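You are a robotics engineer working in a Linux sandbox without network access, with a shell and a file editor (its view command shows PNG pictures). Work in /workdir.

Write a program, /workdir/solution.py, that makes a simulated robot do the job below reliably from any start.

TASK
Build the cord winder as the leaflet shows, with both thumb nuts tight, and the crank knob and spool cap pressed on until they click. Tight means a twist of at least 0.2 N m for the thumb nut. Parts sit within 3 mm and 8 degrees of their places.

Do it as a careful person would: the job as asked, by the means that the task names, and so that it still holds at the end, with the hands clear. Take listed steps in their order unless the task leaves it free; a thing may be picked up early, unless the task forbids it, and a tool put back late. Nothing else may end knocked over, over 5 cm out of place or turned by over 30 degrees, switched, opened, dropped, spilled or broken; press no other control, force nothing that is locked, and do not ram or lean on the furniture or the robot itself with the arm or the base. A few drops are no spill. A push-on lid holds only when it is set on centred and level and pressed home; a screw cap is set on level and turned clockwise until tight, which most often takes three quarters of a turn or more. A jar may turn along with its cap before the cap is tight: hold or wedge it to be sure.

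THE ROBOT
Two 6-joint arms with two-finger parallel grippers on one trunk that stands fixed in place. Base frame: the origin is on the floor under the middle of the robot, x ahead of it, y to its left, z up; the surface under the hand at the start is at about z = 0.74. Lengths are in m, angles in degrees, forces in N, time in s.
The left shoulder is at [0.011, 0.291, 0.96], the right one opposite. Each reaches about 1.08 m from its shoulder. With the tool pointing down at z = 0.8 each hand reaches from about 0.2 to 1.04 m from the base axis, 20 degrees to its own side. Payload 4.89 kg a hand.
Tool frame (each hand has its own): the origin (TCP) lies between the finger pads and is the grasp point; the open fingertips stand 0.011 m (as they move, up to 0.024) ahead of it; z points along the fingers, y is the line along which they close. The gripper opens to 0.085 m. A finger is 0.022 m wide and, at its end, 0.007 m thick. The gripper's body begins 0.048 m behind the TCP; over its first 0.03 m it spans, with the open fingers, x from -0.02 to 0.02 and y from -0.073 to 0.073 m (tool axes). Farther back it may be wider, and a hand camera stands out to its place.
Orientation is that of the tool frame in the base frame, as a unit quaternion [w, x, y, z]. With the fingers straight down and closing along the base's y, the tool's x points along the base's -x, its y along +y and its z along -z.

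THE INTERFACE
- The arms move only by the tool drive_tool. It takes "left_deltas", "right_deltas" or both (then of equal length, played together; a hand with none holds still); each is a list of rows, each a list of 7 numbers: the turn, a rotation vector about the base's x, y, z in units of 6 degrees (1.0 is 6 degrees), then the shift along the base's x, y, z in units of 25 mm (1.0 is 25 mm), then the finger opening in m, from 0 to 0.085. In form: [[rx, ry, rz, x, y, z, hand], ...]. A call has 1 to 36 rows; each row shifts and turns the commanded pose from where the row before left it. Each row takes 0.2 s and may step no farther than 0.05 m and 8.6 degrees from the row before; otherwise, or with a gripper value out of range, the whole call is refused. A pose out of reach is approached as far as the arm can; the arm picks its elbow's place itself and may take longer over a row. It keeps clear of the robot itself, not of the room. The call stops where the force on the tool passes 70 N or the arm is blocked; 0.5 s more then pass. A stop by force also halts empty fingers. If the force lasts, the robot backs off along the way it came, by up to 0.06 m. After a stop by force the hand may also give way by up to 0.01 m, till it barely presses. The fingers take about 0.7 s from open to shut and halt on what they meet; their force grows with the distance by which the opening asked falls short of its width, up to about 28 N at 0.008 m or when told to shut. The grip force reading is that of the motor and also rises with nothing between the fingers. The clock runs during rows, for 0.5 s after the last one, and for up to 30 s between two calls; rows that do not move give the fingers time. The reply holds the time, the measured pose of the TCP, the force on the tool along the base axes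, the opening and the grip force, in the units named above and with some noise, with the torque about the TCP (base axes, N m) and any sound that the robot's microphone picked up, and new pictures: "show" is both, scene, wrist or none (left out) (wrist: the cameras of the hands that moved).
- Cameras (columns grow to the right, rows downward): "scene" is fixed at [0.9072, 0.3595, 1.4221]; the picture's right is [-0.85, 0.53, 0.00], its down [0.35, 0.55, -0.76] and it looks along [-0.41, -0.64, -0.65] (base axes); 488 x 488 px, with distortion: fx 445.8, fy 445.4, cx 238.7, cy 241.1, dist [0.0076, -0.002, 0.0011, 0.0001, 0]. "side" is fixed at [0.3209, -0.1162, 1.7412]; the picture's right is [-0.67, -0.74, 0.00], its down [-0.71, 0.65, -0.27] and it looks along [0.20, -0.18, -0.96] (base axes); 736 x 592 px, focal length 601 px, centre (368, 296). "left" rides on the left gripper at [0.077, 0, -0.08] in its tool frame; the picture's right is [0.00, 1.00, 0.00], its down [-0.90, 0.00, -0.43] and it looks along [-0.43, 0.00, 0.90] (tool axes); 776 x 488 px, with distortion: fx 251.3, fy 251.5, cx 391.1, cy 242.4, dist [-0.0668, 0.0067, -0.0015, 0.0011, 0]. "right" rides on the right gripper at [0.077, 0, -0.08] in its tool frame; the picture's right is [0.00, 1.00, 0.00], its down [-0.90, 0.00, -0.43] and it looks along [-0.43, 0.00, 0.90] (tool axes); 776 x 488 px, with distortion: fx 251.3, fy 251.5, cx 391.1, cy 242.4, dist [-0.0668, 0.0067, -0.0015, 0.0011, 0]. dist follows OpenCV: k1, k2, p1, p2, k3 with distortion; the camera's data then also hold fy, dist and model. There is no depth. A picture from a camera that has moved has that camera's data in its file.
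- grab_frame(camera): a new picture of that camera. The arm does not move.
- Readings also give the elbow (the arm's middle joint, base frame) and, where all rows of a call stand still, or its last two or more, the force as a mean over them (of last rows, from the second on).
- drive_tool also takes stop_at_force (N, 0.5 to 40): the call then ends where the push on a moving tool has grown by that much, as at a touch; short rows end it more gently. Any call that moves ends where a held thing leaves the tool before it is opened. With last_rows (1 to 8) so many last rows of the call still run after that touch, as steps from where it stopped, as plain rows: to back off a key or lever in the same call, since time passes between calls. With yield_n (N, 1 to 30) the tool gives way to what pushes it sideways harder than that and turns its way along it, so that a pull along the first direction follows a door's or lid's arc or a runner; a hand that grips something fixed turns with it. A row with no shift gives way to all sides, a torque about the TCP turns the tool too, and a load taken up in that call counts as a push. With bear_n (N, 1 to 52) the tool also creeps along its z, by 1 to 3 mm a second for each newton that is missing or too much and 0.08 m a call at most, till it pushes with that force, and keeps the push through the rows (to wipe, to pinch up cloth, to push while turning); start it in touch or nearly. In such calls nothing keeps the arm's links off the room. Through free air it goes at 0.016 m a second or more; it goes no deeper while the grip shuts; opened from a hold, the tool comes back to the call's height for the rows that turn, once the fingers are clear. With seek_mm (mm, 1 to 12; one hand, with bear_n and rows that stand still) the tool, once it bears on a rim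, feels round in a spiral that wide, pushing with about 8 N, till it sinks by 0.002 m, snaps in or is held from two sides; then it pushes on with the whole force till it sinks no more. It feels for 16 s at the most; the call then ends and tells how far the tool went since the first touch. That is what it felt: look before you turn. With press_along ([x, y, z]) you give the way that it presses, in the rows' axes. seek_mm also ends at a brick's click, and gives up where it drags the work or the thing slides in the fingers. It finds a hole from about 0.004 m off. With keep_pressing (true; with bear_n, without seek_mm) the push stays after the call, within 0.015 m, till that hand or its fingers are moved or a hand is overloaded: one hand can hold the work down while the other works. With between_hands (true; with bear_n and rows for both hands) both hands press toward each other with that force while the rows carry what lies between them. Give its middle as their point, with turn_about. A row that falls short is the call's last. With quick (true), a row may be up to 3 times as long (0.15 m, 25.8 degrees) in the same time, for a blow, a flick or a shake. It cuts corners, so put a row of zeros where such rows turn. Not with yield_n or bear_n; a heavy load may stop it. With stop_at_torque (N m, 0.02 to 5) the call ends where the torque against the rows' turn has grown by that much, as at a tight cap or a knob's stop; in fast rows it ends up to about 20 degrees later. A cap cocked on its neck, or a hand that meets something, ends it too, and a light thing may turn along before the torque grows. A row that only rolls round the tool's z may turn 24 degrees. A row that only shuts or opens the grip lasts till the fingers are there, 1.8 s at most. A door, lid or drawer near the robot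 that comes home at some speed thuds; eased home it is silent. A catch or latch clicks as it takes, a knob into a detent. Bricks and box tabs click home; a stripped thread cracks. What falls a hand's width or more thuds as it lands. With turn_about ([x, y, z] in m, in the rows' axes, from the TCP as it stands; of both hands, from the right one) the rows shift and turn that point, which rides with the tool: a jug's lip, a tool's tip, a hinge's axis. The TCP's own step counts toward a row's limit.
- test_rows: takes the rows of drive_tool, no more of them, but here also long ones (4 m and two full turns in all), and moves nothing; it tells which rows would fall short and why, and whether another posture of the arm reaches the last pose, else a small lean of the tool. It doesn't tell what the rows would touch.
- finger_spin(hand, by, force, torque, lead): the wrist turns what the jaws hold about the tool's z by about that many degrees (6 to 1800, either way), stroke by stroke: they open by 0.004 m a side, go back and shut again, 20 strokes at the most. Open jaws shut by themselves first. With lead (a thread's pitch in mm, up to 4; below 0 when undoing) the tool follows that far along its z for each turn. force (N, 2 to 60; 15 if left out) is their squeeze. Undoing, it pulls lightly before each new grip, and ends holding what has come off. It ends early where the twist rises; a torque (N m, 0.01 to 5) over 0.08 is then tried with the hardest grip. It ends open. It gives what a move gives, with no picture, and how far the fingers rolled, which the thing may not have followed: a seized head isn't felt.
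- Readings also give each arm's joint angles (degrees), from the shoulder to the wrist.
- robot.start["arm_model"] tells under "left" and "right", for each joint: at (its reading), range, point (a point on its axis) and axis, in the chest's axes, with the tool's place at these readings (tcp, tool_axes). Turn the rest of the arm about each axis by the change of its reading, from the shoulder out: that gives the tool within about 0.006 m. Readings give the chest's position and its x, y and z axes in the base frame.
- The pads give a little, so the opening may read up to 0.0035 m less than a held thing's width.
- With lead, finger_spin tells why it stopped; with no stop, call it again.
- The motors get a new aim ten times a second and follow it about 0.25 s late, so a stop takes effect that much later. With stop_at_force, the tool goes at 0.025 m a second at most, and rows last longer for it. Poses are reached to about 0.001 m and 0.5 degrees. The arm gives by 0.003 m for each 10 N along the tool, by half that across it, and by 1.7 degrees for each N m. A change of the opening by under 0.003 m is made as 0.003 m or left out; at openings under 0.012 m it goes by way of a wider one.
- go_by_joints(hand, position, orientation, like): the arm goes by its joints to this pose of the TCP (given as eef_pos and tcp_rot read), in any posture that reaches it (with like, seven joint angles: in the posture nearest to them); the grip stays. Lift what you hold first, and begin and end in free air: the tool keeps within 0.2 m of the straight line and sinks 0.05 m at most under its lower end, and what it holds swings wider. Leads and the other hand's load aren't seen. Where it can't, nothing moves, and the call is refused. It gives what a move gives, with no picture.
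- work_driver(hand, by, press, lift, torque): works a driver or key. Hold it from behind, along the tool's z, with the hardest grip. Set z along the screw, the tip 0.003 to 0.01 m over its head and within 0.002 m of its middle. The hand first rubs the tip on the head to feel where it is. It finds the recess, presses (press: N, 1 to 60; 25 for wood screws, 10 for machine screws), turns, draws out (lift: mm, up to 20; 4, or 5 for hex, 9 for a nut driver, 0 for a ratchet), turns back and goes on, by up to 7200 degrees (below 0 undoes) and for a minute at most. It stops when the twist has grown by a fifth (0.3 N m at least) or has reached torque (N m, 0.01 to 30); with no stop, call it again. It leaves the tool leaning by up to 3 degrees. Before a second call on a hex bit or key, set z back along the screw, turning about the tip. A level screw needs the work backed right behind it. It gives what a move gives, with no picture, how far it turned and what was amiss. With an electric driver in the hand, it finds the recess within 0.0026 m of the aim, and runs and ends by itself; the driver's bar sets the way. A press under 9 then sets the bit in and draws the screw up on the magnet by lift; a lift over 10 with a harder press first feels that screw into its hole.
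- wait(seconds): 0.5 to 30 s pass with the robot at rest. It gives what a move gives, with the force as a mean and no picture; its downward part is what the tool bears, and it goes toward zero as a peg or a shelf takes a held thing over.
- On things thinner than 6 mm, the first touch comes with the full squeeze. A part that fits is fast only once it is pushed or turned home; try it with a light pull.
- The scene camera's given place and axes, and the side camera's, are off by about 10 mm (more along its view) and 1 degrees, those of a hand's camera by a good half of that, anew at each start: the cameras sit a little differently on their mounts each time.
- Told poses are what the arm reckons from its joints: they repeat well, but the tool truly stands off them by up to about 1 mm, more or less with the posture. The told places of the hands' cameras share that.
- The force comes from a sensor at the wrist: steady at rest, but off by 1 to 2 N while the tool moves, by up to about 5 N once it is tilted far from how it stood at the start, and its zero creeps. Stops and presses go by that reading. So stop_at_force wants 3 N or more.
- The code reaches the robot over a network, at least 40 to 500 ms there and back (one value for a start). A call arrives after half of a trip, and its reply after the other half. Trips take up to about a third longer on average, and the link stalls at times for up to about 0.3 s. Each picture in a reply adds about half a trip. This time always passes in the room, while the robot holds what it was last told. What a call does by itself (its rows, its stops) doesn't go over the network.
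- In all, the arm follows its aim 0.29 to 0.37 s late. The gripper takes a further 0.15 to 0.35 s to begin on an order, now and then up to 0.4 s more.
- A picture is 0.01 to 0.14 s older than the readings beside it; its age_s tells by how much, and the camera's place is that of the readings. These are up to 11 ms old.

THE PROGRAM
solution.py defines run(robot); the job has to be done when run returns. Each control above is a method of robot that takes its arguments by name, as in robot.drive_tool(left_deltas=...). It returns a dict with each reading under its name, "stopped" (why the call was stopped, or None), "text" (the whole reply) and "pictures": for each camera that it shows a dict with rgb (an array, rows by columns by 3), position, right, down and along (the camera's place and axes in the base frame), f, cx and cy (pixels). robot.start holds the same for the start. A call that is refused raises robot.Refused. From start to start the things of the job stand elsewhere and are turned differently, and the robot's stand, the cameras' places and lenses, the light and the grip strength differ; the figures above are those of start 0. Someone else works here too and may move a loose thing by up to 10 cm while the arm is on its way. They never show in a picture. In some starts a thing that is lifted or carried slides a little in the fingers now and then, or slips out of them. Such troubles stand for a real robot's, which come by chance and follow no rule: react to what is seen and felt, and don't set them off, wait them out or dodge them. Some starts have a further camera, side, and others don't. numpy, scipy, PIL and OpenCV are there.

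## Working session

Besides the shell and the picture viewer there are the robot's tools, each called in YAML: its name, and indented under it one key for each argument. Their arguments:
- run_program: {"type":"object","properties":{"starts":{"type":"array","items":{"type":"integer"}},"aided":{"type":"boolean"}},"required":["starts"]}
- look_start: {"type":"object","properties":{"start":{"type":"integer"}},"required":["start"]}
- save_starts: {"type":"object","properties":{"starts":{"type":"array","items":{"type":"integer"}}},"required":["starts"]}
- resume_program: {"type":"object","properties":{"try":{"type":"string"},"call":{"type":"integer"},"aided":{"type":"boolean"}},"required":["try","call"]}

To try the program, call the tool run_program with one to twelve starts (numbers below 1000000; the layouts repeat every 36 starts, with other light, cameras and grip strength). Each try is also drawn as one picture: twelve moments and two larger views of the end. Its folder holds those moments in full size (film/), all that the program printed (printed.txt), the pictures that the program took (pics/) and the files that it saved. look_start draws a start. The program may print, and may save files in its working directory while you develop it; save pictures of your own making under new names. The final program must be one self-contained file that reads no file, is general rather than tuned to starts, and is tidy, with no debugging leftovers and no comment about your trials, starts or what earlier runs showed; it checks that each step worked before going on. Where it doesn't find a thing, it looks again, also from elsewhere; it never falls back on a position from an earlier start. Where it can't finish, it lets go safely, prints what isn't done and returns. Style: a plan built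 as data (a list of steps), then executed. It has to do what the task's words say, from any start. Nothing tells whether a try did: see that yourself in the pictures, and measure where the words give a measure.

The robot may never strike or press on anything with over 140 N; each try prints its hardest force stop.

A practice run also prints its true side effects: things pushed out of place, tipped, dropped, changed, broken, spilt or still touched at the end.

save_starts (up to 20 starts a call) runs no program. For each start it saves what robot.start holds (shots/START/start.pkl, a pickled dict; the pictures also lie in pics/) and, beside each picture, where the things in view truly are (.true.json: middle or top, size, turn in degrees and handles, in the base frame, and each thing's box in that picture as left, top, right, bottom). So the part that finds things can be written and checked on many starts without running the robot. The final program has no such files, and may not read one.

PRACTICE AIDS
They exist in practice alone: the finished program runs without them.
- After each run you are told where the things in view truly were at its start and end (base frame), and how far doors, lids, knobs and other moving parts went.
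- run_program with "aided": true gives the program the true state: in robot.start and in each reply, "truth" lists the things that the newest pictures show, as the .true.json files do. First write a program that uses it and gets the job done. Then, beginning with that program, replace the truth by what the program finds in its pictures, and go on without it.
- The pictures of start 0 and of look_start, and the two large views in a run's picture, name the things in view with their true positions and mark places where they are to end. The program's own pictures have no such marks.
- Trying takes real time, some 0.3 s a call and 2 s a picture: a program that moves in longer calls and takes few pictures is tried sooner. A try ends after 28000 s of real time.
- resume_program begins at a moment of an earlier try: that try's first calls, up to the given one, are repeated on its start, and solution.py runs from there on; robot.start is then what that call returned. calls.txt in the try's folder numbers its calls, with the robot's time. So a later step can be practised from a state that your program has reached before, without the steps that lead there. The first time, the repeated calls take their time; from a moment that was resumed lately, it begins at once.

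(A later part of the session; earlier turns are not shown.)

```bash
cd /workdir && sed -n 521,1000p solution.py
```

```text
        total += robust_step(np.vstack([edges.slopes(moved) for edges in matches]), matches, reach, total, spreads)
        for each, start in starts.items():
            each.frame = about @ nudged(np.eye(4), total) @ inverse(about) @ start


def borne_out(thing, views, blockers, detail):
    """The length (pixels) of a thing's edges that the pictures bear out, and the length that they should show."""
    matches = matched(views, thing, 2, blockers, detail)
    return np.array([sum((edges.length * edges.clarity / (1 + (edges.gap / 0.9) ** 4)).sum() for edges in matches),
                     sum(edges.length.sum() for edges in matches)])


def agreement(thing, views, blockers=(), detail=OUTLINE, riders=()):
    """The share of the edges of a thing and its riders that the pictures bear out."""
    borne, total = sum(borne_out(each, views, blockers, detail) for each in (thing, *riders))
    return borne / max(total, 30)


def agreement_apart(thing, views, blockers):
    """The same, with the thing free to shift a little from view to view, as the arm's told poses do."""
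    likes = [Thing(thing.kind, thing.frame) for _ in views]
    for like, view in zip(likes, views):
        fit(like, [view], blockers, spread((1, 1, 1)), (3, 2, 1.5))
    borne, total = sum(borne_out(like, [view], blockers, OUTLINE) for like, view in zip(likes, views))
    return borne / max(total, 30)


def try_out(thing, frames, views, blockers, spreads=NEAR_BY, reaches=NARROW, riders=()):
    """Fits a thing from each of these poses, keeps the fit that the pictures bear out best, and tells how well."""
    seats, outcomes = {each: inverse(thing.frame) @ each.frame for each in (thing, *riders)}, []

    def put(frame):
        for each, seat in seats.items():
            each.frame = frame @ seat

    for frame in frames:
        put(frame)
        fit(thing, views, blockers, spreads, reaches, riders)
        outcomes.append((agreement(thing, views, blockers, CREASES, riders), thing.frame))
    share, frame = likeliest(outcomes)
    put(frame)
    return share


def spun(frame, turns):
    return [frame @ pose(yaw=turn) for turn in turns]


def scattered(frames, step):
    return [pose((x, y, 0)) @ frame for frame in frames for x, y in itertools.product((0, -step, step), repeat=2)]


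def shifted(frame, way, lengths_mm):
    return [pose(way * length * MM) @ frame for length in lengths_mm]


def calibrate(things, views, reaches):
    """Fits the cameras' mounts together with the places of things that stand on the table."""
    mounts = list({id(view.mount): view.mount for view in views}.values())
    spreads = np.concatenate([MOUNT_SPREAD] * len(mounts) + [ON_TABLE] * len(things))
    for reach in reaches:
        rows, matches = [], []
        for number, thing in enumerate(things, len(mounts)):
            for edges in matched(views, thing, reach, things):
                row = np.zeros((len(edges.points), len(spreads) // 6, 6))
                row[:, number] = edges.slopes(pose(thing.frame[:3, 3]))
                row[:, mounts.index(edges.view.mount)] = -edges.slopes(edges.view.camera)
                rows.append(row.reshape(len(row), -1))
                matches.append(edges)
        if not matches:
            return
        offset = np.concatenate([mount.step for mount in mounts] + [np.zeros(6 * len(things))])
        steps = robust_step(np.vstack(rows), matches, reach, offset, spreads).reshape(-1, 6)
        for mount, step in zip(mounts, steps):
            mount.step = mount.step + step
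        for thing, step in zip(things, steps[len(mounts):]):
            thing.frame = nudged(thing.frame, step)
    for mount in mounts:
        mount.doubt = 1.5 * MM


# ---------------------------------------------------------------- finding things

CELL = 4 * MM
PAINT_OF = {"base": "green", "leaflet": "white", "bridge": "white", "large gear": "white", "idler gear": "yellow",
            "thumb nut": "yellow", "spindle gear": "orange", "crank": "black", "spool cap": "black",
            "crank knob": "red", "spool": "blue", "cord guide": "grey"}
COARSE_TURNS = {"base": range(0, 180, 5), "leaflet": range(-130, -49, 5), "bridge": range(0, 180, 4),
                "crank": range(0, 360, 15)}
ROUGH_TURNS = {"cord guide": range(0, 180, 30)}
FINE_TURNS = {"base": (0, 180), "bridge": (0, 180), "large gear": range(0, 180, 2), "idler gear": range(0, 18, 2),
              "spindle gear": range(0, 60, 3), "spool": range(0, 60, 4)}


class Grid:
    """A grid of cells over the table."""

    def __init__(self, corner, counts):
        self.corner, self.counts = np.array(corner), np.array(counts)

    def place(self, cells):
        return self.corner + (np.asarray(cells) + 0.5) * CELL

    def distances(self, spot):
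        return np.linalg.norm(self.place(np.moveaxis(np.indices(self.counts), 0, -1)) - spot[:2], axis=2)

    def cells(self, points, split=1):
        """The indices of the cells under these points, in a grid that is split times finer."""
        return tuple(np.clip((points[:, :2] - self.corner) * (split / CELL), 0, self.counts * split - 1).astype(int).T)

    def paint_maps(self, views, paint, heights, blockers=()):
        """For each view and height: how well it sees each cell, and how likely the paint lies in that line of sight."""
        knots = self.place(np.moveaxis(np.indices(self.counts // 4), 0, -1) * 4 + 1.5)
        for view in views:
            layer, weights, paints = np.dstack([view.clear(blockers), view.painted(paint)]), [], []
            for height in heights:
                points = np.dstack([knots, np.full(knots.shape[:2], TABLE + height)])
                nearness = 0.1 / ((points - view.camera[:3, 3]) ** 2).sum(2)
                maps = cv2.resize(np.dstack([view.project(points), nearness]), tuple(self.counts[::-1]))
                sampled = view.sample(maps[..., :2], layer)
                weights.append(sampled[..., 0] * maps[..., 2])
                paints.append(sampled[..., 1])
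            yield np.float32(weights), np.float32(paints)


WORK_AREA = Grid((0.26, -0.9), (240, 340))


@functools.cache
def stencil(kind):
    """Level cuts through a thing: their heights, and weights that count its inside for it and its surround against."""
    shape = SHAPES[kind]
    half = int((np.linalg.norm(shape.corners[:, :2], axis=1).max() + 12 * MM) / CELL)
    cells = (np.moveaxis(np.indices((2 * half + 1,) * 2), 0, -1).reshape(-1, 2) - half) * CELL
    levels = np.arange(1 * MM, 7 * MM if kind == "leaflet" else shape.corners[:, 2].max(), 2 * MM)
    distance = np.array([shape.distance(np.c_[cells, np.full(len(cells), level)]) for level in levels])
    heights, distance = levels[2::4], np.minimum.accumulate(distance[::-1])[::-1][2::4]
    inside, around = distance < 0, (distance > 3 * MM) & (distance < 10 * MM)
    if kind == "leaflet":
        inside, around = inside & (cells[:, 1] < -60 * MM), around & (cells[:, 1] < -60 * MM)
    kept = inside.sum(1) > 0.1 * inside.sum(1).max()
    weights = inside[kept] / inside[kept].sum() - 0.7 * around[kept] / around[kept].sum()
    return heights[kept], np.float32(weights).reshape(-1, 2 * half + 1, 2 * half + 1)


def candidates(kind, views, blockers, most=14):
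    """The poses at which the pictures best show the paint of such a thing in its shape, with their scores."""
    heights, cuts = stencil(kind)
    seen, painted = 0.05, 0
    for weights, paints in WORK_AREA.paint_maps(views, PAINT_OF[kind], heights, blockers):
        seen, painted = seen + weights, painted + weights * paints
    turns, half = COARSE_TURNS.get(kind, [0]), cuts.shape[1] // 2
    scores = np.array([sum(cv2.filter2D(layer, -1, cv2.warpAffine(cut, turning, cut.shape), borderType=0)
                           for layer, cut in zip(painted / seen, cuts))
                       for turning in (cv2.getRotationMatrix2D((half, half), turn, 1) for turn in turns)])
    best, found = scores.max(0), []
    while len(found) < most and best.max() > 0.15:
        row, column = np.unravel_index(best.argmax(), best.shape)
        frame = pose((*WORK_AREA.place((row, column)), TABLE), turns[scores[:, row, column].argmax()])
        found.append((Thing(kind, frame), float(best[row, column])))
        cv2.circle(best, (int(column), int(row)), max(half - 1, 6), 0, -1)
    return found


def nearest(views, thing, count=4):
    showing = [view for view in views if view.shows(apply(thing.frame, thing.shape.points[::25])).mean() > 0.4]
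    return sorted(showing, key=lambda view: np.linalg.norm(view.camera[:3, 3] - thing.middle))[:count]


def overlaps(thing, other):
    return other.shape.distance(apply(inverse(other.frame) @ thing.frame, [(0, 0, 5 * MM)]))[0] < 3 * MM


def find(kind, views, known):
    """The likeliest thing of this kind that stands on the table and is none of the known things, or None."""
    best, best_merit = None, 0.03
    for thing, score in candidates(kind, views, [other for other in known if other.kind == "leaflet"]):
        if score < best_merit or any(overlaps(thing, other) for other in known):
            continue
        near = nearest(views, thing)
        try_out(thing, spun(thing.frame, ROUGH_TURNS.get(kind, [0])), near, known, ON_TABLE, WIDE)
        merit = score * agreement(thing, near, known) ** 2
        if merit > best_merit:
            best, best_merit = thing, merit
    if best and kind in ("base", "bridge"):
        find_turn(best, nearest(views, best), known)
    return best


def find_turn(thing, views, known):
    """Finds which way round a plate lies, or how teeth and flats stand."""
    try_out(thing, spun(thing.frame, FINE_TURNS.get(thing.kind, [0])), views, known, reaches=())


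def clutter_map(views, known):
    """The cells of the work area in which no view shows bare table and no known thing stands."""
    bare = np.max([(weights[0] > 0.1) * paints[0] for weights, paints in WORK_AREA.paint_maps(views, "wood", [0])], 0)
    taken = np.zeros(bare.shape, bool)
    for thing in known:
        taken[WORK_AREA.cells(apply(thing.frame, thing.shape.skin))] = True
    strange = ndimage.binary_opening((bare < 0.85) & ~ndimage.binary_dilation(taken, iterations=4), np.ones((3, 3)))
    return strange | ndimage.binary_closing(strange, np.ones((9, 9)))


def wide_stretches(clutter):
    """The cells in and beside wide stretches of clutter, where furniture of any height may stand."""
    cores = ndimage.binary_erosion(clutter, np.ones((21, 21)), border_value=1)
    return ndimage.binary_dilation(cores, np.ones((29, 29)))


# ---------------------------------------------------------------- finding a part however it lies

LOOKALIKES = [{"white", "grey"}, {"yellow", "orange"}, {"orange", "red"}]
SAME_BOTH_WAYS_UP = ("bridge", "idler gear", "spool")


def lookalikes(kind, things):
    """The things whose paint may be taken for this kind's; the leaflet shows all paints."""
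    alike = [{PAINT_OF[kind]}, *LOOKALIKES]
    return [thing for thing in things if {PAINT_OF[kind], PAINT_OF[thing.kind]} in alike or thing.kind == "leaflet"]


def lumps(kind, views, known, favour, most):
    """Where the pictures show a lump of this kind's paint that is none of the known things, the likeliest first."""
    heights, seen, painted = np.arange(6, 100, 6) * MM, 0, 0
    for weights, paints in WORK_AREA.paint_maps(views, PAINT_OF[kind], heights, lookalikes(kind, known)):
        seen, painted = seen + (weights > 0.05), painted + (weights > 0.05) * paints
    size = min(0.5 * SHAPES[kind].radius, 15 * MM) / CELL
    filled = ndimage.gaussian_filter((painted / np.maximum(seen, 3)) ** 3, (0.7, size, size))
    filled *= 1 - 5 * heights[:, None, None]
    best, found = filled.max(0) * (filled.max(0) > 0.05) * favour, []
    while len(found) < most and best.max() > 0:
        row, column = np.unravel_index(best.argmax(), best.shape)
        found.append(np.r_[WORK_AREA.place((row, column)), TABLE + heights[filled[:, row, column].argmax()]])
        cv2.circle(best, (int(column), int(row)), int(SHAPES[kind].radius / CELL + 5), 0, -1)
    return found


def credence(part, views, others):
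    """How far a fit is to be believed: by its edges, by its paint, and by whether anything holds it up."""
    skin, paint = apply(part.frame, part.shape.skin), PAINT_OF[part.kind]
    painted = np.mean([view.shows(skin, others) * view.sample([view.project(skin)], view.painted(paint))
                       for view in views])
    held_up = part.at_rest(5 * MM) or any(map(part.touches, others))
    return agreement_apart(part, views, others) * min(1, 2 * painted) * (1 if held_up else 0.6)


class Cutout:
    """A plane through a spot, square to a view's line of sight. Its cells hold votes for a paint and for edges."""

    def __init__(self, view, kind, spot, leeway, known):
        self.eye, radius = view.camera[:3, 3], SHAPES[kind].radius
        sight, depth, cell = unit(spot - self.eye), np.linalg.norm(spot - self.eye), min(radius / 16, 3 * MM)
        right = unit(np.cross(view.camera[:3, 1], sight))
        frame = pose(self.eye, axes=np.c_[right, np.cross(sight, right), sight])
        self.back, self.scale, self.cell = inverse(frame), depth / cell, cell
        self.half, self.rim = int(1.4 * radius / cell), int(1.8 * leeway / cell) + 1
        span = np.arange(-self.half - self.rim, self.half + self.rim + 1) * cell
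        points = apply(frame, np.stack(np.meshgrid(span, span, depth), axis=-1).reshape(-1, 3))
        pixels = view.project(points)
        shown = (view.shows(points, [thing for thing in known if thing.kind != "base"])
                 & view.shows(view.on_plane(pixels, TABLE), lookalikes(kind, known))).reshape(len(span), -1, 1)
        split = np.ceil(self.scale ** -1 * view.matrix[0, 0])
        pixels = cv2.resize(pixels.reshape(len(span), -1, 2), None, fx=split, fy=split)
        down, across = np.gradient(view.sample(pixels), axis=(0, 1))
        edges = ((across + 1j * down) ** 2).sum(2) / ((across ** 2 + down ** 2).sum(2) + 6 ** 2)
        votes = np.dstack([view.sample(pixels, view.painted(PAINT_OF[kind])) - 0.35, -edges.real, -edges.imag])
        votes = np.float32(votes * [1, 1.5 * split, 1.5 * split])
        votes = cv2.resize(votes, shown.shape[:2], interpolation=cv2.INTER_AREA)
        self.votes = cv2.GaussianBlur(votes * shown, (0, 0), 0.7)

    def cells(self, points):
        local = apply(self.back, points)
        return local[:, :2] / local[:, 2:] * self.scale

    def tally(self, thing, places):
        """The votes that a thing at the spot gathers when it is moved to each of the places."""
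        shape, (area, edges) = thing.shape, (np.zeros((2 * self.half + 1,) * 2, kind) for kind in (np.uint8, complex))
        for solid in shape.bulk[0]:
            corners = np.int32((self.cells(apply(thing.frame, solid)) + self.half) * 16)
            cv2.fillConvexPoly(area, cv2.convexHull(corners), 1, shift=4)
        index = shape.seen_from(apply(inverse(thing.frame), self.eye), GLINTS)
        starts, ends = (self.cells(apply(thing.frame, shape.points[index] + shape.tangents[index] * along))
                        for along in (0, shape.stretch[index, None]))
        strokes = (ends - starts) @ (1, 1j)
        columns, rows = np.int32(starts + self.half + 0.5).clip(0, 2 * self.half).T
        np.add.at(edges, (rows, columns), strokes ** 2 / (np.abs(strokes) + 1e-9))
        votes = cv2.matchTemplate(self.votes, np.float32(np.dstack([area, edges.real, edges.imag])), cv2.TM_CCORR)
        columns, rows = np.int32(self.cells(places) + self.rim + 0.5).clip(0, 2 * self.rim).T
        return votes[rows, columns]


def likely_poses(kind, views, spot, known, most=10):
    """Parts of this kind near a spot, each turned differently, that gather the most votes in all views."""
    chance, centre = np.random.default_rng(0), SHAPES[kind].bulk[1]
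    trials = [Thing(kind, pose(axes=axes)) for axes in Rotation.random(300, chance).as_matrix()]
    trials += [trial.settled() for trial in trials]
    leeway = 14 * MM + 0.5 * SHAPES[kind].radius
    for scatter in np.radians((12, 6, 3)):
        cutouts = [Cutout(view, kind, spot, leeway, known) for view in views]
        places = spot + np.moveaxis(np.indices((17,) * 3) - 8, 0, -1).reshape(-1, 3) * leeway / 8
        merits, best = {}, []
        for trial in trials:
            trial.frame = pose(spot, axes=trial.frame[:3, :3]) @ pose(-centre)
            votes = sum(cutout.tally(trial, places) for cutout in cutouts)
            votes[places[:, 2] - spot[2] + trial.foot < TABLE - 3 * MM] = -np.inf
            trial.frame, merits[trial] = pose(places[votes.argmax()] - spot) @ trial.frame, votes.max()
        for trial in sorted(trials, key=merits.get, reverse=True):
            axes = [2] + [0] * (kind in COARSE_TURNS)
            if len(best) < most and all(np.abs(trial.frame - other.frame)[:3, axes].max() > 0.3 for other in best):
                best.append(trial)
        spot, leeway = best[0].centre, 0.6 * leeway
        trials = best + [trial.turned(turn) for trial in best for turn in chance.normal(0, scatter, (20, 3))]
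    return best


def find_anyhow(kind, views, spot, known):
    """The part of this kind near a spot that the pictures bear out best, however it lies."""
    def best_of(trials):
        trials += [trial.settled() for trial in trials]
        for trial in trials:
            fit(trial, views, known, spread((6, 6, 0.3), (1, 1, 12)), (6, 4))
            fit(trial, views, known, ANYHOW, (4, 2.5, 1.5, 1.5))
        return max(trials, key=lambda trial: borne_out(trial, views, known, GLINTS) @ (1 + 0.1 * trial.at_rest(), -0.2))

    best = best_of(likely_poses(kind, views, spot, known))
    quarters = [axis * turn for axis in best.frame.T[:3, :3] for turn in np.radians((90, 180, 270))]
    best = best_of([best] + [best.turned(turn) for turn in quarters])
    if kind in SAME_BOTH_WAYS_UP and lean_of(best.frame) > 90:
        best.frame = best.frame @ pose(2 * best.shape.middle, axes=np.diag([1.0, -1, -1]))
    find_turn(best, views, known)
    fit(best, views, known, ANYHOW, (2, 1.5, 1.5))
    if best.at_rest():
        best = best.settled()
        fit(best, views, known)
    return best


# ---------------------------------------------------------------- the arms

FINGERS_DOWN = np.diag([-1.0, 1, -1])
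WIDE_OPEN = 0.085
UPPER_ARM, FOREARM, WRIST_ASIDE, WRIST_LINK, WRIST_TO_TOOL = 0.425, 0.392, 0.1333, 0.0997, 0.242
STRIDE, LADEN_STRIDE, SWING, MOST_ROWS = 0.045, 0.016, 8.3, 36  # m, m and degrees a row; rows a call


class Setback(Exception):
    """Something went wrong that another attempt may mend."""


def tool_pose(place, yaw, lean=(0, 0, 0)):
    """The tool pointing down, turned by yaw (0: camera towards the robot), then leant by a rotation vector."""
    return pose(place, axes=Rotation.from_rotvec(lean, degrees=True).as_matrix() @ pose(yaw=yaw)[:3, :3] @ FINGERS_DOWN)


def yaw_and_lean(tool):
    upright = pose(axes=tool[:3, :3] @ FINGERS_DOWN)
    lean = unit(np.cross(UP, upright[:3, 2])) * lean_of(upright)
    return yaw_of(nudged(upright, np.r_[0, 0, 0, -np.radians(lean)])), lean


class Hand:
    """One arm: its readings, the pose it was last told to take, and what it holds."""

    def __init__(self, robot, name):
        self.robot, self.name, self.reply = robot, name, robot.start
        self.side = 1 if name == "left" else -1
        self.pivot = np.array([0.06, 0.42 * self.side, 0.96])
        self.mount = Mount()
        self.opening = WIDE_OPEN
        self.aim, self.free_moves = self.frame, 1
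        self.load, self.hold, self.grasp, self.likeness = None, None, None, 0
        self.clicked = False

    def read(self, key):
        return np.array(self.reply[f"{self.name}_{key}"], float)

    @property
    def frame(self):
        w, x, y, z = self.read("tcp_rot")
        return pose(self.read("eef_pos"), axes=Rotation.from_quat([x, y, z, w]).as_matrix())

    def azimuth(self, tool):
        """The heading of the plane in which the arm folds when the tool is at this pose."""
        wrist = apply(tool, (0, 0, -WRIST_TO_TOOL)) - self.pivot
        offset = np.arcsin(min(1.0, WRIST_ASIDE / np.hypot(*wrist[:2])))
        return np.degrees(np.arctan2(wrist[1], wrist[0]) + self.side * offset)

    def fold(self, tool):
        """How much farther the arm could stretch from this pose, and points along its wrist and forearm."""
        azimuth, wrist = self.azimuth(tool), apply(tool, (0, 0, -WRIST_TO_TOOL))
        ahead, across = heading(azimuth), heading(azimuth + 90)
        joint = wrist + WRIST_LINK * unit(np.cross(across, tool[:3, 2]))
        reach = np.array([(joint - self.pivot) @ ahead, joint[2] - self.pivot[2]])
        span = np.linalg.norm(reach)
        bend = np.arccos(np.clip((span ** 2 + UPPER_ARM ** 2 - FOREARM ** 2) / (2 * UPPER_ARM * span), -1, 1))
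        rise = np.arctan2(*reach[::-1]) + bend
        elbow = self.pivot + UPPER_ARM * (np.cos(rise) * ahead + np.sin(rise) * UP)
        forearm = np.linspace(self.pivot + reach[0] * ahead + reach[1] * UP, elbow, 7)
        return UPPER_ARM + FOREARM - span, np.vstack([wrist, joint, (joint + forearm[0]) / 2, forearm])

    def reaches(self, tool, spare=2 * MM):
        return spare < self.fold(tool)[0] < 0.61

    def roll(self, tool):
        """The wrist's roll at this pose, from the middle of its range."""
        return wrap(yaw_and_lean(tool)[0] - self.azimuth(tool))

    def between(self, start, end, stride=STRIDE, swing=SWING):
        """Evenly spaced poses after start up to end, along which the wrist stays inside its range."""
        ends = np.array([np.r_[tool[:3, 3], self.azimuth(tool) + self.roll(tool), yaw_and_lean(tool)[1]]
                         for tool in (start, end)])
        way = ends[1] - ends[0]
        count = int(np.ceil(max(np.linalg.norm(way[:3]) / stride, (abs(way[3]) + np.linalg.norm(way[4:])) / swing, 1)))
        return [tool_pose(at[:3], at[3], at[4:]) for at in np.linspace(*ends, count + 1)[1:]]

    def take(self, reply, free=False):
        """Notes a reply. After a touch the aim is where the tool got; in free air it is the mean of such readings."""
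        self.reply = reply
        self.clicked |= bool(re.search("heard:.*(snap|click)", reply["text"]))
        self.free_moves = self.free_moves + 1 if free else 1
        frame = self.frame
        miss = np.r_[frame[:3, 3] - self.aim[:3, 3], cv2.Rodrigues(frame[:3, :3] @ self.aim[:3, :3].T)[0].ravel()]
        self.aim = nudged(self.aim, miss / (min(self.free_moves, 4) if np.abs(miss[:3]).max() < 1.5 * MM else 1))
        if self.load:
            self.load.frame = frame @ self.hold
        return reply

    def send(self, rows, **options):
        try:
            return self.robot.drive_tool(**{f"{self.name}_deltas": rows}, **options)
        except self.robot.Refused as refusal:
            raise Setback(f"a move was refused ({refusal})") from refusal

    def drive(self, frames, **options):
        """Takes the tool through these poses, a row each, and tells why it stopped short, if it did."""
        for first in range(0, len(frames), MOST_ROWS):
            rows, aim = [], self.aim
            for frame in frames[first:first + MOST_ROWS]:
                turn = Rotation.from_matrix(frame[:3, :3] @ aim[:3, :3].T).as_rotvec(degrees=True)
                rows.append([*map(float, np.r_[turn / 6, (frame[:3, 3] - aim[:3, 3]) / 0.025, self.opening])])
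                aim = frame
            last = first + MOST_ROWS >= len(frames)
            given = {key: value for key, value in options.items() if last or key != "show"}
            reply, self.aim = self.send(rows, **given), aim
            touched = reply["stopped"] or "bear_n" in options or "yield_n" in options
            if last or touched:
                self.take(reply, free=not touched)
            if reply["stopped"]:
                return reply["stopped"]
        return None

    def go(self, *waypoints, stride=None, swing=SWING, rest=1, **options):
        frames, stride = [self.aim], stride or (LADEN_STRIDE if self.load else STRIDE)
        for waypoint in waypoints:
            frames += self.between(frames[-1], waypoint, stride, swing)
        return self.drive(frames[1:] + frames[-1:] * rest, **options)

    def settle(self, tool):
        """Goes to a pose near by, and once more if it came off it."""
        self.go(tool)
        if np.linalg.norm((self.frame - tool)[:3, 3]) > 0.8 * MM:
            self.go(tool)

    def feel_down(self, depth, force=4, stride=2 * MM):
        """Goes straight down until it meets something, and tells whether it did."""
        return bool(self.go(raised(self.aim, -depth), stride=stride, stop_at_force=force))

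    def roll_by(self, *strokes, **options):
        """Rolls the upright tool briskly; each stroke is a turn and the opening kept during it."""
        rows = []
        for turn, opening in strokes:
            count = max(1, int(np.ceil(abs(turn) / 23)))
            rows += [[0, 0, float(turn) / count / 6, 0, 0, 0, opening]] * count
            self.aim, self.opening = nudged(self.aim, np.radians([0, 0, 0, 0, 0, turn])), opening
        reply = self.send(rows, **options)
        return self.take(reply, free=not reply["stopped"])["stopped"]

    def set_fingers(self, opening, **options):
        self.opening = min(opening, WIDE_OPEN)
```

```bash
cd /workdir && sed -n 1001,1450p solution.py
```

```text
        self.drive([self.aim] * 2, **options)

    def view(self):
        return View(self.reply["pictures"][self.name], self.mount, float(self.read("width")))

    def look(self, *waypoints):
        """Goes by the waypoints, if any, and takes a picture once the arm is at rest."""
        if self.go(*waypoints, rest=2, show="wrist"):
            self.go(rest=2, show="wrist")
        return self.view()


# ---------------------------------------------------------------- grasps and free space

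CLUTTER_HEIGHT = 0.085
SAFE_HEIGHT = TABLE + CLUTTER_HEIGHT + 8 * MM
FINGER_ROOM, RELEASE_ROOM = 24 * MM, 10 * MM
LEANS = (-40, -30, -20, -10, 0, 10, 20, 30, 40, 45, 50)


class Grip(NamedTuple):
    """Where the pads may bear on a part: the width between them, and a stretch of an axis (all in mm)."""
    width: float
    low: float
    high: float
    turns: tuple = range(0, 360, 10)    # the tool's turns about the axis
    axis: np.ndarray = pose()           # the frame, in the part's own, whose z is that axis


# A part is built in with its first grip; the others serve to move it or to stand it up.
GRIPS = {
    "base": [Grip(17.6, 15, 27, axis=pose((x * MM, 0, 0))) for x in STUDS],
    "large gear": [Grip(17.6, 11.8, 22.5), Grip(55.2, 1.8, 10)],
    "spindle gear": [Grip(16, 11.8, 22.5), Grip(27.2, 1.8, 10)],
    "idler gear": [Grip(43.2, 1.8, 10, range(9, 360, 18))],
    "bridge": [Grip(31.7, 1.8, 10, (0, 180)),
               Grip(10, -14, 14, (0, 180), nudged(pose(), (0, 0, 5 * MM, np.pi / 2, 0, 0)))],
    "thumb nut": [Grip(25.4, 3, 14)],
    "crank": [Grip(23.8, 2, 14, (0, 180)), Grip(56.8, 2, 14, (90, 270), pose((16.5 * MM, 0, 0)))],
    "crank knob": [Grip(18.6, 7, 24)],
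    "spool": [Grip(45.8, 1.2, 3), Grip(45.8, 37.1, 40.2)],
    "spool cap": [Grip(23.7, 3, 11.8)],
    "cord guide": [Grip(23.9, 5, 22, (0, 180)), Grip(18, 5, 22, (90, 270))],
}


class Grasp(NamedTuple):
    """The tool's pose in a part's frame and the width between the pads. A grasp for building has no drawback."""
    tool: np.ndarray
    width: float
    drawback: float = 0
    room: float = FINGER_ROOM

    @property
    def opening(self):
        return min(self.width + self.room, WIDE_OPEN)


@functools.cache
def upright_grasps(kind):
    grip = GRIPS[kind][0]
    place = (grip.low * MM + fingertip(grip.width * MM)) * UP
    return [Grasp(grip.axis @ tool_pose(place, turn), grip.width * MM) for turn in grip.turns]


def way_up(axis):
    """The way up, in the tool's frame, that comes nearest to a held part's axis and keeps the gripper off the table."""
    lean = np.clip(np.arctan2(axis[0], abs(axis[1]) - axis[2]), *np.radians((LEANS[0], LEANS[-1])))
    side = np.clip(axis[1], -0.6, 0.6)
    return np.array([np.sin(lean), side / np.sqrt(1 - side ** 2), -np.cos(lean)]) * np.sqrt(1 - side ** 2)


def pinch(part, grip, axes):
    """The grasp with these tool axes that holds a part best as it lies and lets it be stood up best, or None."""
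    tips = np.array([(x, 0, z) for x in np.arange(-10, 11, 2.5) for z in (0, 2, 4, 6, 9, 12)]) * MM
    line = apply(part.frame @ grip.axis, np.linspace(grip.low, grip.high, 12)[:, None] * MM * UP)
    middle, half, axis = line.mean(0), grip.width / 2 * MM, part.frame[:3, 2] @ axes
    line, body = ((points - middle) @ axes for points in (line, apply(part.frame, part.shape.skin)))

    def clearance(up):
        return tips @ up - np.abs(up[:2]) @ (11 * MM, half + 18 * MM) - (body @ up).min() - 1.5 * MM

    def between_pads(points, across, along):
        offsets = points - tips[:, None]
        return (np.abs(offsets[..., 0]) < across * MM) & (offsets[..., 2] < along * MM)

    near = body[(np.abs(body[:, 0]) < 30 * MM) & (np.abs(body[:, 1]) < half + 30 * MM)]
    blocked = (between_pads(near[np.abs(near[:, 1]) > half + 1.2 * MM], 12.5, 1.2).any(1)
               | (near[:, 2].min() - tips[:, 2] < -68 * MM) | (clearance(axes[2]) < 0))
    covered = between_pads(line, 9, -1.5).mean(1) * max(1, (grip.high - grip.low) / 7)
    up = way_up(axis)
    costs = (12 * np.maximum(0, 1 - covered) + np.maximum(0, -clearance(up)) / (2 * MM)
             + (np.abs(tips[:, 0]) - np.minimum(tips[:, 2], 6 * MM)) / (10 * MM))
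    costs[blocked | (covered < 0.3)] = np.inf
    if costs.min() == np.inf:
        return None
    lean, lean_after, left_over = np.degrees(np.arccos(np.clip((-axes[2, 2], -up[2], up @ axis), -1, 1)))
    tool = pose(middle, axes=axes) @ pose(tips[costs.argmin()] - fingertip(2 * half) * UP)
    return Grasp(inverse(part.frame) @ tool, 2 * half, 10 + costs.min() + (lean + lean_after) / 12 + left_over / 3)


def pinches(part):
    """The grasps of a part as it lies, with the tool leaning about the line along which it closes."""
    for grip in GRIPS[part.kind]:
        for turn in grip.turns:
            closing = (part.frame @ grip.axis)[:3, :3] @ heading(turn + 90)
            down = unit(closing[2] * closing - UP)
            for lean in LEANS if abs(closing[2]) < 0.6 else ():
                leaning = Rotation.from_euler("y", lean, degrees=True).as_matrix()
                grasp = pinch(part, grip, np.c_[np.cross(closing, down), closing, down] @ leaning)
                if grasp:
                    yield grasp


class Terrain:
    """The height of all that stands on the table; what is not known by name counts as high as a carton."""

    def __init__(self, things, clutter):
        known = np.full(WORK_AREA.counts * 2, TABLE, np.float32)
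        for thing in things:
            points = apply(thing.frame, thing.shape.skin)
            np.maximum.at(known, WORK_AREA.cells(points, 2), np.float32(points[:, 2]))
        cluttered = np.float32(TABLE + CLUTTER_HEIGHT * clutter.repeat(2, 0).repeat(2, 1))
        self.heights = {(0, False): known, (0, True): np.maximum(known, cluttered)}

    def grown(self, margin, wary):
        """The greatest height within the margin of each cell; only the wary count the clutter."""
        if (margin, wary) not in self.heights:
            size = 2 * round(2 * margin / CELL) + 1
            form = cv2.getStructuringElement(cv2.MORPH_ELLIPSE if size < 30 else cv2.MORPH_RECT, (size, size))
            self.heights[margin, wary] = cv2.dilate(self.heights[0, wary], form)
        return self.heights[margin, wary]

    def room(self, points, margin, wary=True):
        """How far each point lies above what stands within the margin of it."""
        return points[:, 2] - self.grown(margin, wary)[WORK_AREA.cells(points, 2)]

    def crowding(self, points, margins=(4 * MM, 10 * MM, 16 * MM, 24 * MM)):
        """Grows with the number of points that come near something."""
        cells = WORK_AREA.cells(points, 2)
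        return sum(np.log1p((points[:, 2] < self.grown(margin, True)[cells]).sum()) * weight
                   for margin, weight in zip(margins, (3, 1.5, 0.7, 0.3)))

    def hazard(self, hand, tool, opening, headroom=0.1):
        """A measure of the risk in bringing the tool straight down to this pose; infinite if it cannot be done."""
        slack, arm = hand.fold(tool)
        roll = abs(hand.roll(tool))
        if roll > 164 or not hand.reaches(tool, 4 * MM) or not hand.reaches(raised(tool, headroom)):
            return np.inf
        points = apply(tool, gripper(round(opening / MM)).skin[::2])
        if self.room(points, 2 * MM, False).min() < 0 or self.room(arm, 50 * MM, False).min() < 55 * MM:
            return np.inf
        return (self.crowding(points) + 5 * (self.room(arm, 60 * MM).min() < 70 * MM)
                + max(0, 25 - slack / MM) / 6 + (roll / 150) ** 2)

    def lift(self, hand, tool, margin):
        """How far the tool must rise to pass over all within the margin; an empty hand clears unseen clutter too."""
        body = apply(tool, gripper(round(hand.opening / MM)).skin[::3])
        if hand.load:
            body = np.vstack([body, apply(tool @ hand.hold, hand.load.shape.skin)])
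        room = min(self.room(body, margin).min(), self.room(hand.fold(tool)[1], 50 * MM + margin / 2).min() - 55 * MM)
        if hand.load:
            return max(0, 0.75 * margin - room)
        return max(0, 2 * margin - room, SAFE_HEIGHT - body[:, 2].min())

    def way_by(self, hand, via, goal, margin):
        """The share of a way over a point between that lies out of reach, its greatest height, and its waypoints."""
        first = [hand.aim] + hand.between(hand.aim, via, 20 * MM)
        steps = first + hand.between(via, goal, 20 * MM)
        heights = [tool[2, 3] + self.lift(hand, tool, margin) for tool in steps]
        hull = ConvexHull([*enumerate(heights), (0, 0), (len(steps) - 1, 0)])
        peaks = sorted(index for index in hull.vertices if index < len(steps))
        heights = np.interp(range(len(steps)), peaks, np.take(heights, peaks))
        steps = [raised(tool, height - tool[2, 3]) for tool, height in zip(steps, heights)]
        waypoints = [steps[index] for index in sorted({*peaks, len(first) - 1})]
        return np.mean([not hand.reaches(tool) for tool in steps]), heights.max(), waypoints

    def route(self, hand, goal):
        """The waypoints of the lowest safe way to a point straight above the goal, closer by things if reach asks."""
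        straight, routes = [hand.aim] + hand.between(hand.aim, goal, 20 * MM), []
        for margin in (20 * MM, 12 * MM, 6 * MM, 2 * MM):
            for inward in (0, 0.06, 0.12, 0.2) if len(straight) > 4 else (0,):
                via = pose((-inward, 0, 0)) @ straight[len(straight) // 2]
                beyond, height, waypoints = self.way_by(hand, via, goal, margin)
                routes.append(((beyond, height + 0.3 * inward), waypoints))
            if cheapest(routes)[0][0] == 0:
                break
        return cheapest(routes)[1]


# ---------------------------------------------------------------- knowing, fetching and setting down

# The poses from which each hand looks over the table: x, y, yaw and pitch.
LOOKOUTS = {
    "left": [(0.52, 0.06, -35, 0), (0.78, 0.08, 0, 8), (0.74, 0.22, 45, 0)],
    "right": [(0.52, -0.58, 0, 0), (0.72, -0.68, -45, 0), (0.86, -0.52, 0, 8), (0.84, -0.22, 0, 8),
              (0.70, -0.12, 60, 0), (0.52, -0.24, 0, 0), (0.69, -0.36, 0, 0)],
}
LOOKOUT_HEIGHT = 1.05
STOCK = ["leaflet", "base", "bridge", "large gear", "idler gear", "spool", "spindle gear", "crank", "spool cap",
         "crank knob", "cord guide", "thumb nut", "thumb nut"]
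CONVINCING, LIKELY, PLAUSIBLE = 0.42, 0.35, 0.25  # shares of a thing's edges that pictures bear out


class Bench:
    """The two hands and what they know of the table."""

    def __init__(self, robot):
        self.left, self.right = Hand(robot, "left"), Hand(robot, "right")
        self.things, self.built, self.surveyed, self.missed_grasps = [], [], [], []
        self.hopes = np.ones(WORK_AREA.counts)  # lower where the part that is lost has been sought in vain
        self.clutter, self.open_table = np.zeros(WORK_AREA.counts, bool), np.ones(WORK_AREA.counts, bool)

    def named(self, kind):
        return next((thing for thing in self.things if thing.kind == kind), None)

    def besides(self, *parts):
        return [thing for thing in self.things if thing not in parts]

    def terrain(self, *without):
        return Terrain(self.besides(self.left.load, self.right.load, *without), self.clutter)

    def park(self, hand):
        goal = tool_pose((0.36, 0.52 * hand.side, LOOKOUT_HEIGHT), 0)
        if np.linalg.norm((hand.aim - goal)[:3, 3]) > 0.02:
            hand.go(*self.terrain().route(hand, goal), goal)

    def travel(self, hand, goal):
        """Takes the hand to the goal over all that stands in the way, and returns the picture from there."""
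        self.park(self.left if hand is self.right else self.right)
        depth = SAFE_HEIGHT - apply(goal, gripper(round(hand.opening / MM)).corners)[:, 2].min()
        for _ in range(2):
            way = self.terrain().route(hand, goal)
            if hand.load or depth < 0:
                hand.look(*way, goal)
            elif not hand.go(*way, raised(goal, depth)):
                self.sink(hand, goal)
            self.check_hold(hand)
            if np.linalg.norm((hand.frame - goal)[:3, 3]) < 6 * MM:
                return hand.view()
        raise Setback(f"the {hand.name} hand did not get where it was sent")

    def sink(self, hand, goal):
        """Lets the empty hand down by feel and takes a picture; what it meets counts as clutter from then on."""
        if hand.go(goal, stride=4 * MM, rest=2, stop_at_force=6, show="wrist"):
            self.clutter |= WORK_AREA.distances(goal[:3, 3]) < 0.06
            raise Setback(f"the {hand.name} hand met something on its way down")

    def check_hold(self, hand):
        """Makes sure by the fingers' opening that the held part has not fallen, or sunk to hang by a thinner end."""
        part, width = hand.load, float(hand.read("width"))
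        if part and width < hand.grasp.width - 5 * MM:
            if width > 3 * MM:
                hand.grasp = hand.grasp._replace(width=width, room=hand.grasp.opening - width)
                hand.hold = raised(hand.hold, 1.5 * part.shape.radius)
            else:
                hand.load, part.frame = None, part.settled().frame
            part.known = LOST
            raise Setback(f"the {part.kind} slipped from the fingers")

    def overview(self):
        views = []
        for hand, other in ((self.left, self.right), (self.right, self.left)):
            self.park(other)
            hand.go(raised(hand.aim, LOOKOUT_HEIGHT - hand.aim[2, 3]))
            hand.opening = WIDE_OPEN
            views += [hand.look(tool_pose((x, y, LOOKOUT_HEIGHT), yaw, -pitch * heading(yaw + 90)))
                      for x, y, yaw, pitch in LOOKOUTS[hand.name]]
        return views

    def take_stock(self, views, kinds):
        """Finds those of these things that are not yet known."""
        for number, kind in enumerate(kinds):
            if sum(thing.kind == kind for thing in self.things) <= kinds[:number].count(kind):
                thing = find(kind, views, self.things)
                self.things += [thing] if thing else []

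    def survey(self):
        """Looks over the whole table; before building begins, it learns from what it finds how the cameras sit."""
        views = self.overview()
        if not self.built:
            self.surveyed = views
            for kinds, reaches in ((["base"], (12, 8, 5, 3)), (STOCK[:6], (10, 7, 4, 2.5)), (STOCK, (5, 3, 2, 1.5))):
                self.things = []
                self.take_stock(views, kinds)
                calibrate(self.besides(self.named("leaflet")), views, reaches)
            self.things = []
        self.take_stock(views, STOCK)
        self.clutter = clutter_map(views, self.things)
        self.open_table = ~wide_stretches(self.clutter)

    def viewpoint(self, hand, spot, roll, height, back):
        """A safe pose from which to look at a spot: the tool stands back from it, and this high at the least."""
        terrain, azimuth, options = self.terrain(), hand.azimuth(tool_pose(spot, 0)), []
        for inward in np.arange(-0.1, 0.4, 0.02):
            place = np.r_[spot[:2], TABLE + height] - back * heading(azimuth + roll) - inward * heading(azimuth)
            tool = tool_pose(place, azimuth + roll)
            lift = max(0, 25 * MM - terrain.room(apply(tool, gripper(85).skin[::3]), 20 * MM).min(),
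                       80 * MM - terrain.room(hand.fold(tool)[1], 60 * MM).min())
            in_reach = all(hand.reaches(raised(tool, rise)) for rise in (lift, terrain.lift(hand, tool, 20 * MM)))
            options.append((abs(inward) + lift + (not in_reach), raised(tool, lift)))
        return cheapest(options)[1]

    def look_round(self, spot, height=0.23, back=0.0, hand=None):
        """Pictures of a spot from three sides."""
        right, left = (np.hypot(*(spot - each.pivot)[:2]) for each in (self.right, self.left))
        hand = hand or (self.right if right < max(0.9, left) else self.left)
        hand.opening = WIDE_OPEN
        rolls = np.array([110, 0, -110]) * (1 if hand.roll(hand.aim) > 0 else -1)
        return [self.travel(hand, self.viewpoint(hand, spot, roll, height, back)) for roll in rolls]

    def examine(self, part, spot):
        """Takes close pictures of a spot and fits the part's like to them, however it lies; tells how well, and it."""
        last, part.frame, others, fits = part.frame, pose(spot), self.besides(part), []
        try:
            views = self.look_round(spot, 0.04 + part.shape.radius + spot[2] - TABLE, 0.04)
        finally:
            part.frame = last
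        for place in lumps(part.kind, views, others, WORK_AREA.distances(spot) < 0.03, 1) + [spot]:
            found = find_anyhow(part.kind, views, place, others)
            fits.append((credence(found, views, others), found))
            if fits[-1][0] > CONVINCING:
                break
        return likeliest(fits)

    def suspects(self, part):
        """Spots on the open table where a lost part may be, with their chances: near by first, then all over."""
        others, cluttered = self.besides(part), ndimage.binary_dilation(self.clutter, iterations=2)
        chances = (1 - 0.8 * cluttered) / (1 + 25 * WORK_AREA.distances(part.centre) ** 2)
        favour = chances * self.hopes * self.open_table
        for look in (lambda: self.look_round(part.centre), self.overview):
            views = look()
            standing = find(part.kind, views, others)
            for spot in lumps(part.kind, views, others, favour, 4) + ([standing.centre] if standing else []):
                cell, near = WORK_AREA.cells(spot[None]), WORK_AREA.distances(spot) < 0.025
                if favour[cell].item():
                    favour[near], self.hopes[near] = 0, 0.1 * self.hopes[near]
                    yield spot, chances[cell].item()

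    def hunt(self, part):
        """Finds a lost part. In an unlikely place it has to fit better, as other things look much like it."""
        fits = []
        for spot, chance in self.suspects(part):
            share, found = self.examine(part, spot)
            fits.append((share * chance ** 0.2, found))
            if fits[-1][0] > (LIKELY if np.linalg.norm(found.centre - part.centre) > 10 * MM else CONVINCING):
                break
        merit, found = likeliest(fits)
        if merit < PLAUSIBLE:
            raise Setback(f"the {part.kind} is not to be found")
        part.frame, part.known, self.hopes = found.frame, CLOSELY, np.ones(WORK_AREA.counts)

    def loose(self, kind):
        """The loose part of this kind to take next: one that is lost or has fallen, or else the nearest."""
        def spares():
            return [thing for thing in self.besides(*self.built) if thing.kind == kind]

        if not spares():
            self.survey()
        if not spares():
            self.things.append(Thing(kind, pose((*WORK_AREA.place(WORK_AREA.counts / 2), TABLE)), LOST))
        part = min(spares(), key=lambda thing: (thing.stands(), np.linalg.norm(thing.middle - self.right.pivot)))
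        if part.known == LOST:
            self.hunt(part)
        return part

    def recognise(self, part, view):
        """Fits a part to a close picture, and makes sure that it is there."""
        rough = part.known == ROUGHLY
        if rough:
            frames = scattered(spun(part.frame, ROUGH_TURNS.get(part.kind, [0])), 6 * MM)
            try_out(part, frames, [view], self.things, ON_TABLE, WIDE)
            find_turn(part, [view], self.things)
        try_out(part, scattered([part.frame], 1.5 * MM), [view], self.things)
        if agreement(part, [view], self.things) < (CONVINCING if rough else PLAUSIBLE):
            raise Setback(f"the {part.kind} is not where it was")
        part.known = CLOSELY

    def choose_grasp(self, part, onward):
        """The safest hand and grasp; onward rates what is to follow a grasp."""
        terrain, surroundings = self.terrain(), self.terrain(part)

        def rated(hand, grasp):
            tool = part.frame @ grasp.tool
            cost = terrain.hazard(hand, tool, grasp.opening) + abs(hand.roll(tool) - hand.roll(hand.aim)) / 120
            if cost == np.inf or grasp.drawback and surroundings.hazard(hand, tool, grasp.width) == np.inf:
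                return np.inf, hand, grasp
            blind = surroundings.room(apply(tool, np.linspace(0, CAMERA_IN_TOOL[:3, 3], 8)), 2 * MM, False).min() < 0
            misses = sum(np.linalg.norm(apply(tool - missed, gripper(0).corners), axis=1).mean() < 0.04
                         for missed in self.missed_grasps)
            return cost + grasp.drawback + onward(grasp) + 10 * (misses + blind), hand, grasp

        options = [rated(self.right, grasp) for grasp in upright_grasps(part.kind) if part.stands()]
        for room, fair in ((FINGER_ROOM, 12), (RELEASE_ROOM, 45)):
            if cheapest(options)[0] > fair:
                options += [rated(hand, grasp._replace(room=room, drawback=grasp.drawback + 2 * (hand is self.left)))
                            for grasp in pinches(part) for hand in (self.right, self.left)]
        if cheapest(options)[0] == np.inf:
            self.drag_clear(part)
            raise Setback(f"the fingers could not get round the {part.kind}")
        return cheapest(options)[1:]

    def bearing_poses(self, hand, part):
        """Poses in which the shut fingertips bear on a part, each with its drawback; those that lean reach farther."""
        itself, corners = Terrain([part], self.clutter), apply(part.frame, part.shape.corners)
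        nearest = corners[np.hypot(*(corners - hand.pivot).T[:2]).argmin()]
        hinge, tips = unit(np.cross(part.centre - hand.pivot, UP)), gripper(0).skin[gripper(0).skin[:, 2] > 0]
        for share, lean, yaw in itertools.product((0, 0.4, 0.8), (0, 30, 45, 55), range(0, 360, 15)):
            tool = tool_pose(part.centre + share * (nearest - part.centre), yaw, lean * hinge)
            turned = tips @ tool[:3, :3].T
            tool = pose(-turned[turned[:, 2] < turned[:, 2].min() + MM].mean(0)) @ tool
            yield 10 * share + lean / 6, raised(tool, -itself.room(apply(tool, tips), 2 * MM, False).min())

    def drag_clear(self, part):
        """Draws a part into the open with the shut fingertips bearing on it."""
        terrain, skin, part.known = self.terrain(part), apply(raised(part.frame, MM), part.shape.skin), LOST
        _, way = cheapest((sum(terrain.crowding(skin + share * way) for share in (0.25, 0.5, 1)) + 30 * way[0], way)
                          for way in (0.04 * heading(angle) for angle in range(0, 360, 15)))
        ends = [pose(share * way - 5 * MM * UP) for share in (0, 1)]
        cost, hand, tool = cheapest(
            (drawback + sum(terrain.hazard(hand, end @ tool, 0) for end in ends), hand, tool)
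            for hand in (self.right, self.left) for drawback, tool in self.bearing_poses(hand, part))
        if cost < np.inf:
            hand.set_fingers(0)
            self.travel(hand, raised(tool, 0.02))
            if hand.feel_down(0.032):
                hand.go(pose(way) @ hand.aim, stride=2 * MM, bear_n=8, press_along=[0, 0, -1])
                part.frame = pose(way) @ part.frame

    def pick_up(self, part, onward):
        """Takes hold of a part with one of the hands, and returns that hand."""
        for height in (0.1, 0.05):
            hand, grasp = self.choose_grasp(part, onward)
            hand.opening, tool = grasp.opening, part.frame @ grasp.tool
            try:
                self.recognise(part, self.travel(hand, raised(tool, height)))
            except Setback:
                part.known = LOST
                self.missed_grasps.append(tool)
                raise
        self.close_on(hand, part, grasp)
        return hand

    def close_on(self, hand, part, grasp):
        """Lowers the open fingers round a part, shuts them, and finds how it sits between them."""
        tool = part.frame @ grasp.tool
        hand.go(raised(tool, 0.045), tool, stride=4 * MM, stop_at_force=6)
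        if hand.frame[2, 3] < tool[2, 3] + 2.5 * MM:
            hand.set_fingers(0, show="wrist")
        if abs(hand.read("width") - grasp.width) > 2.5 * MM:
```

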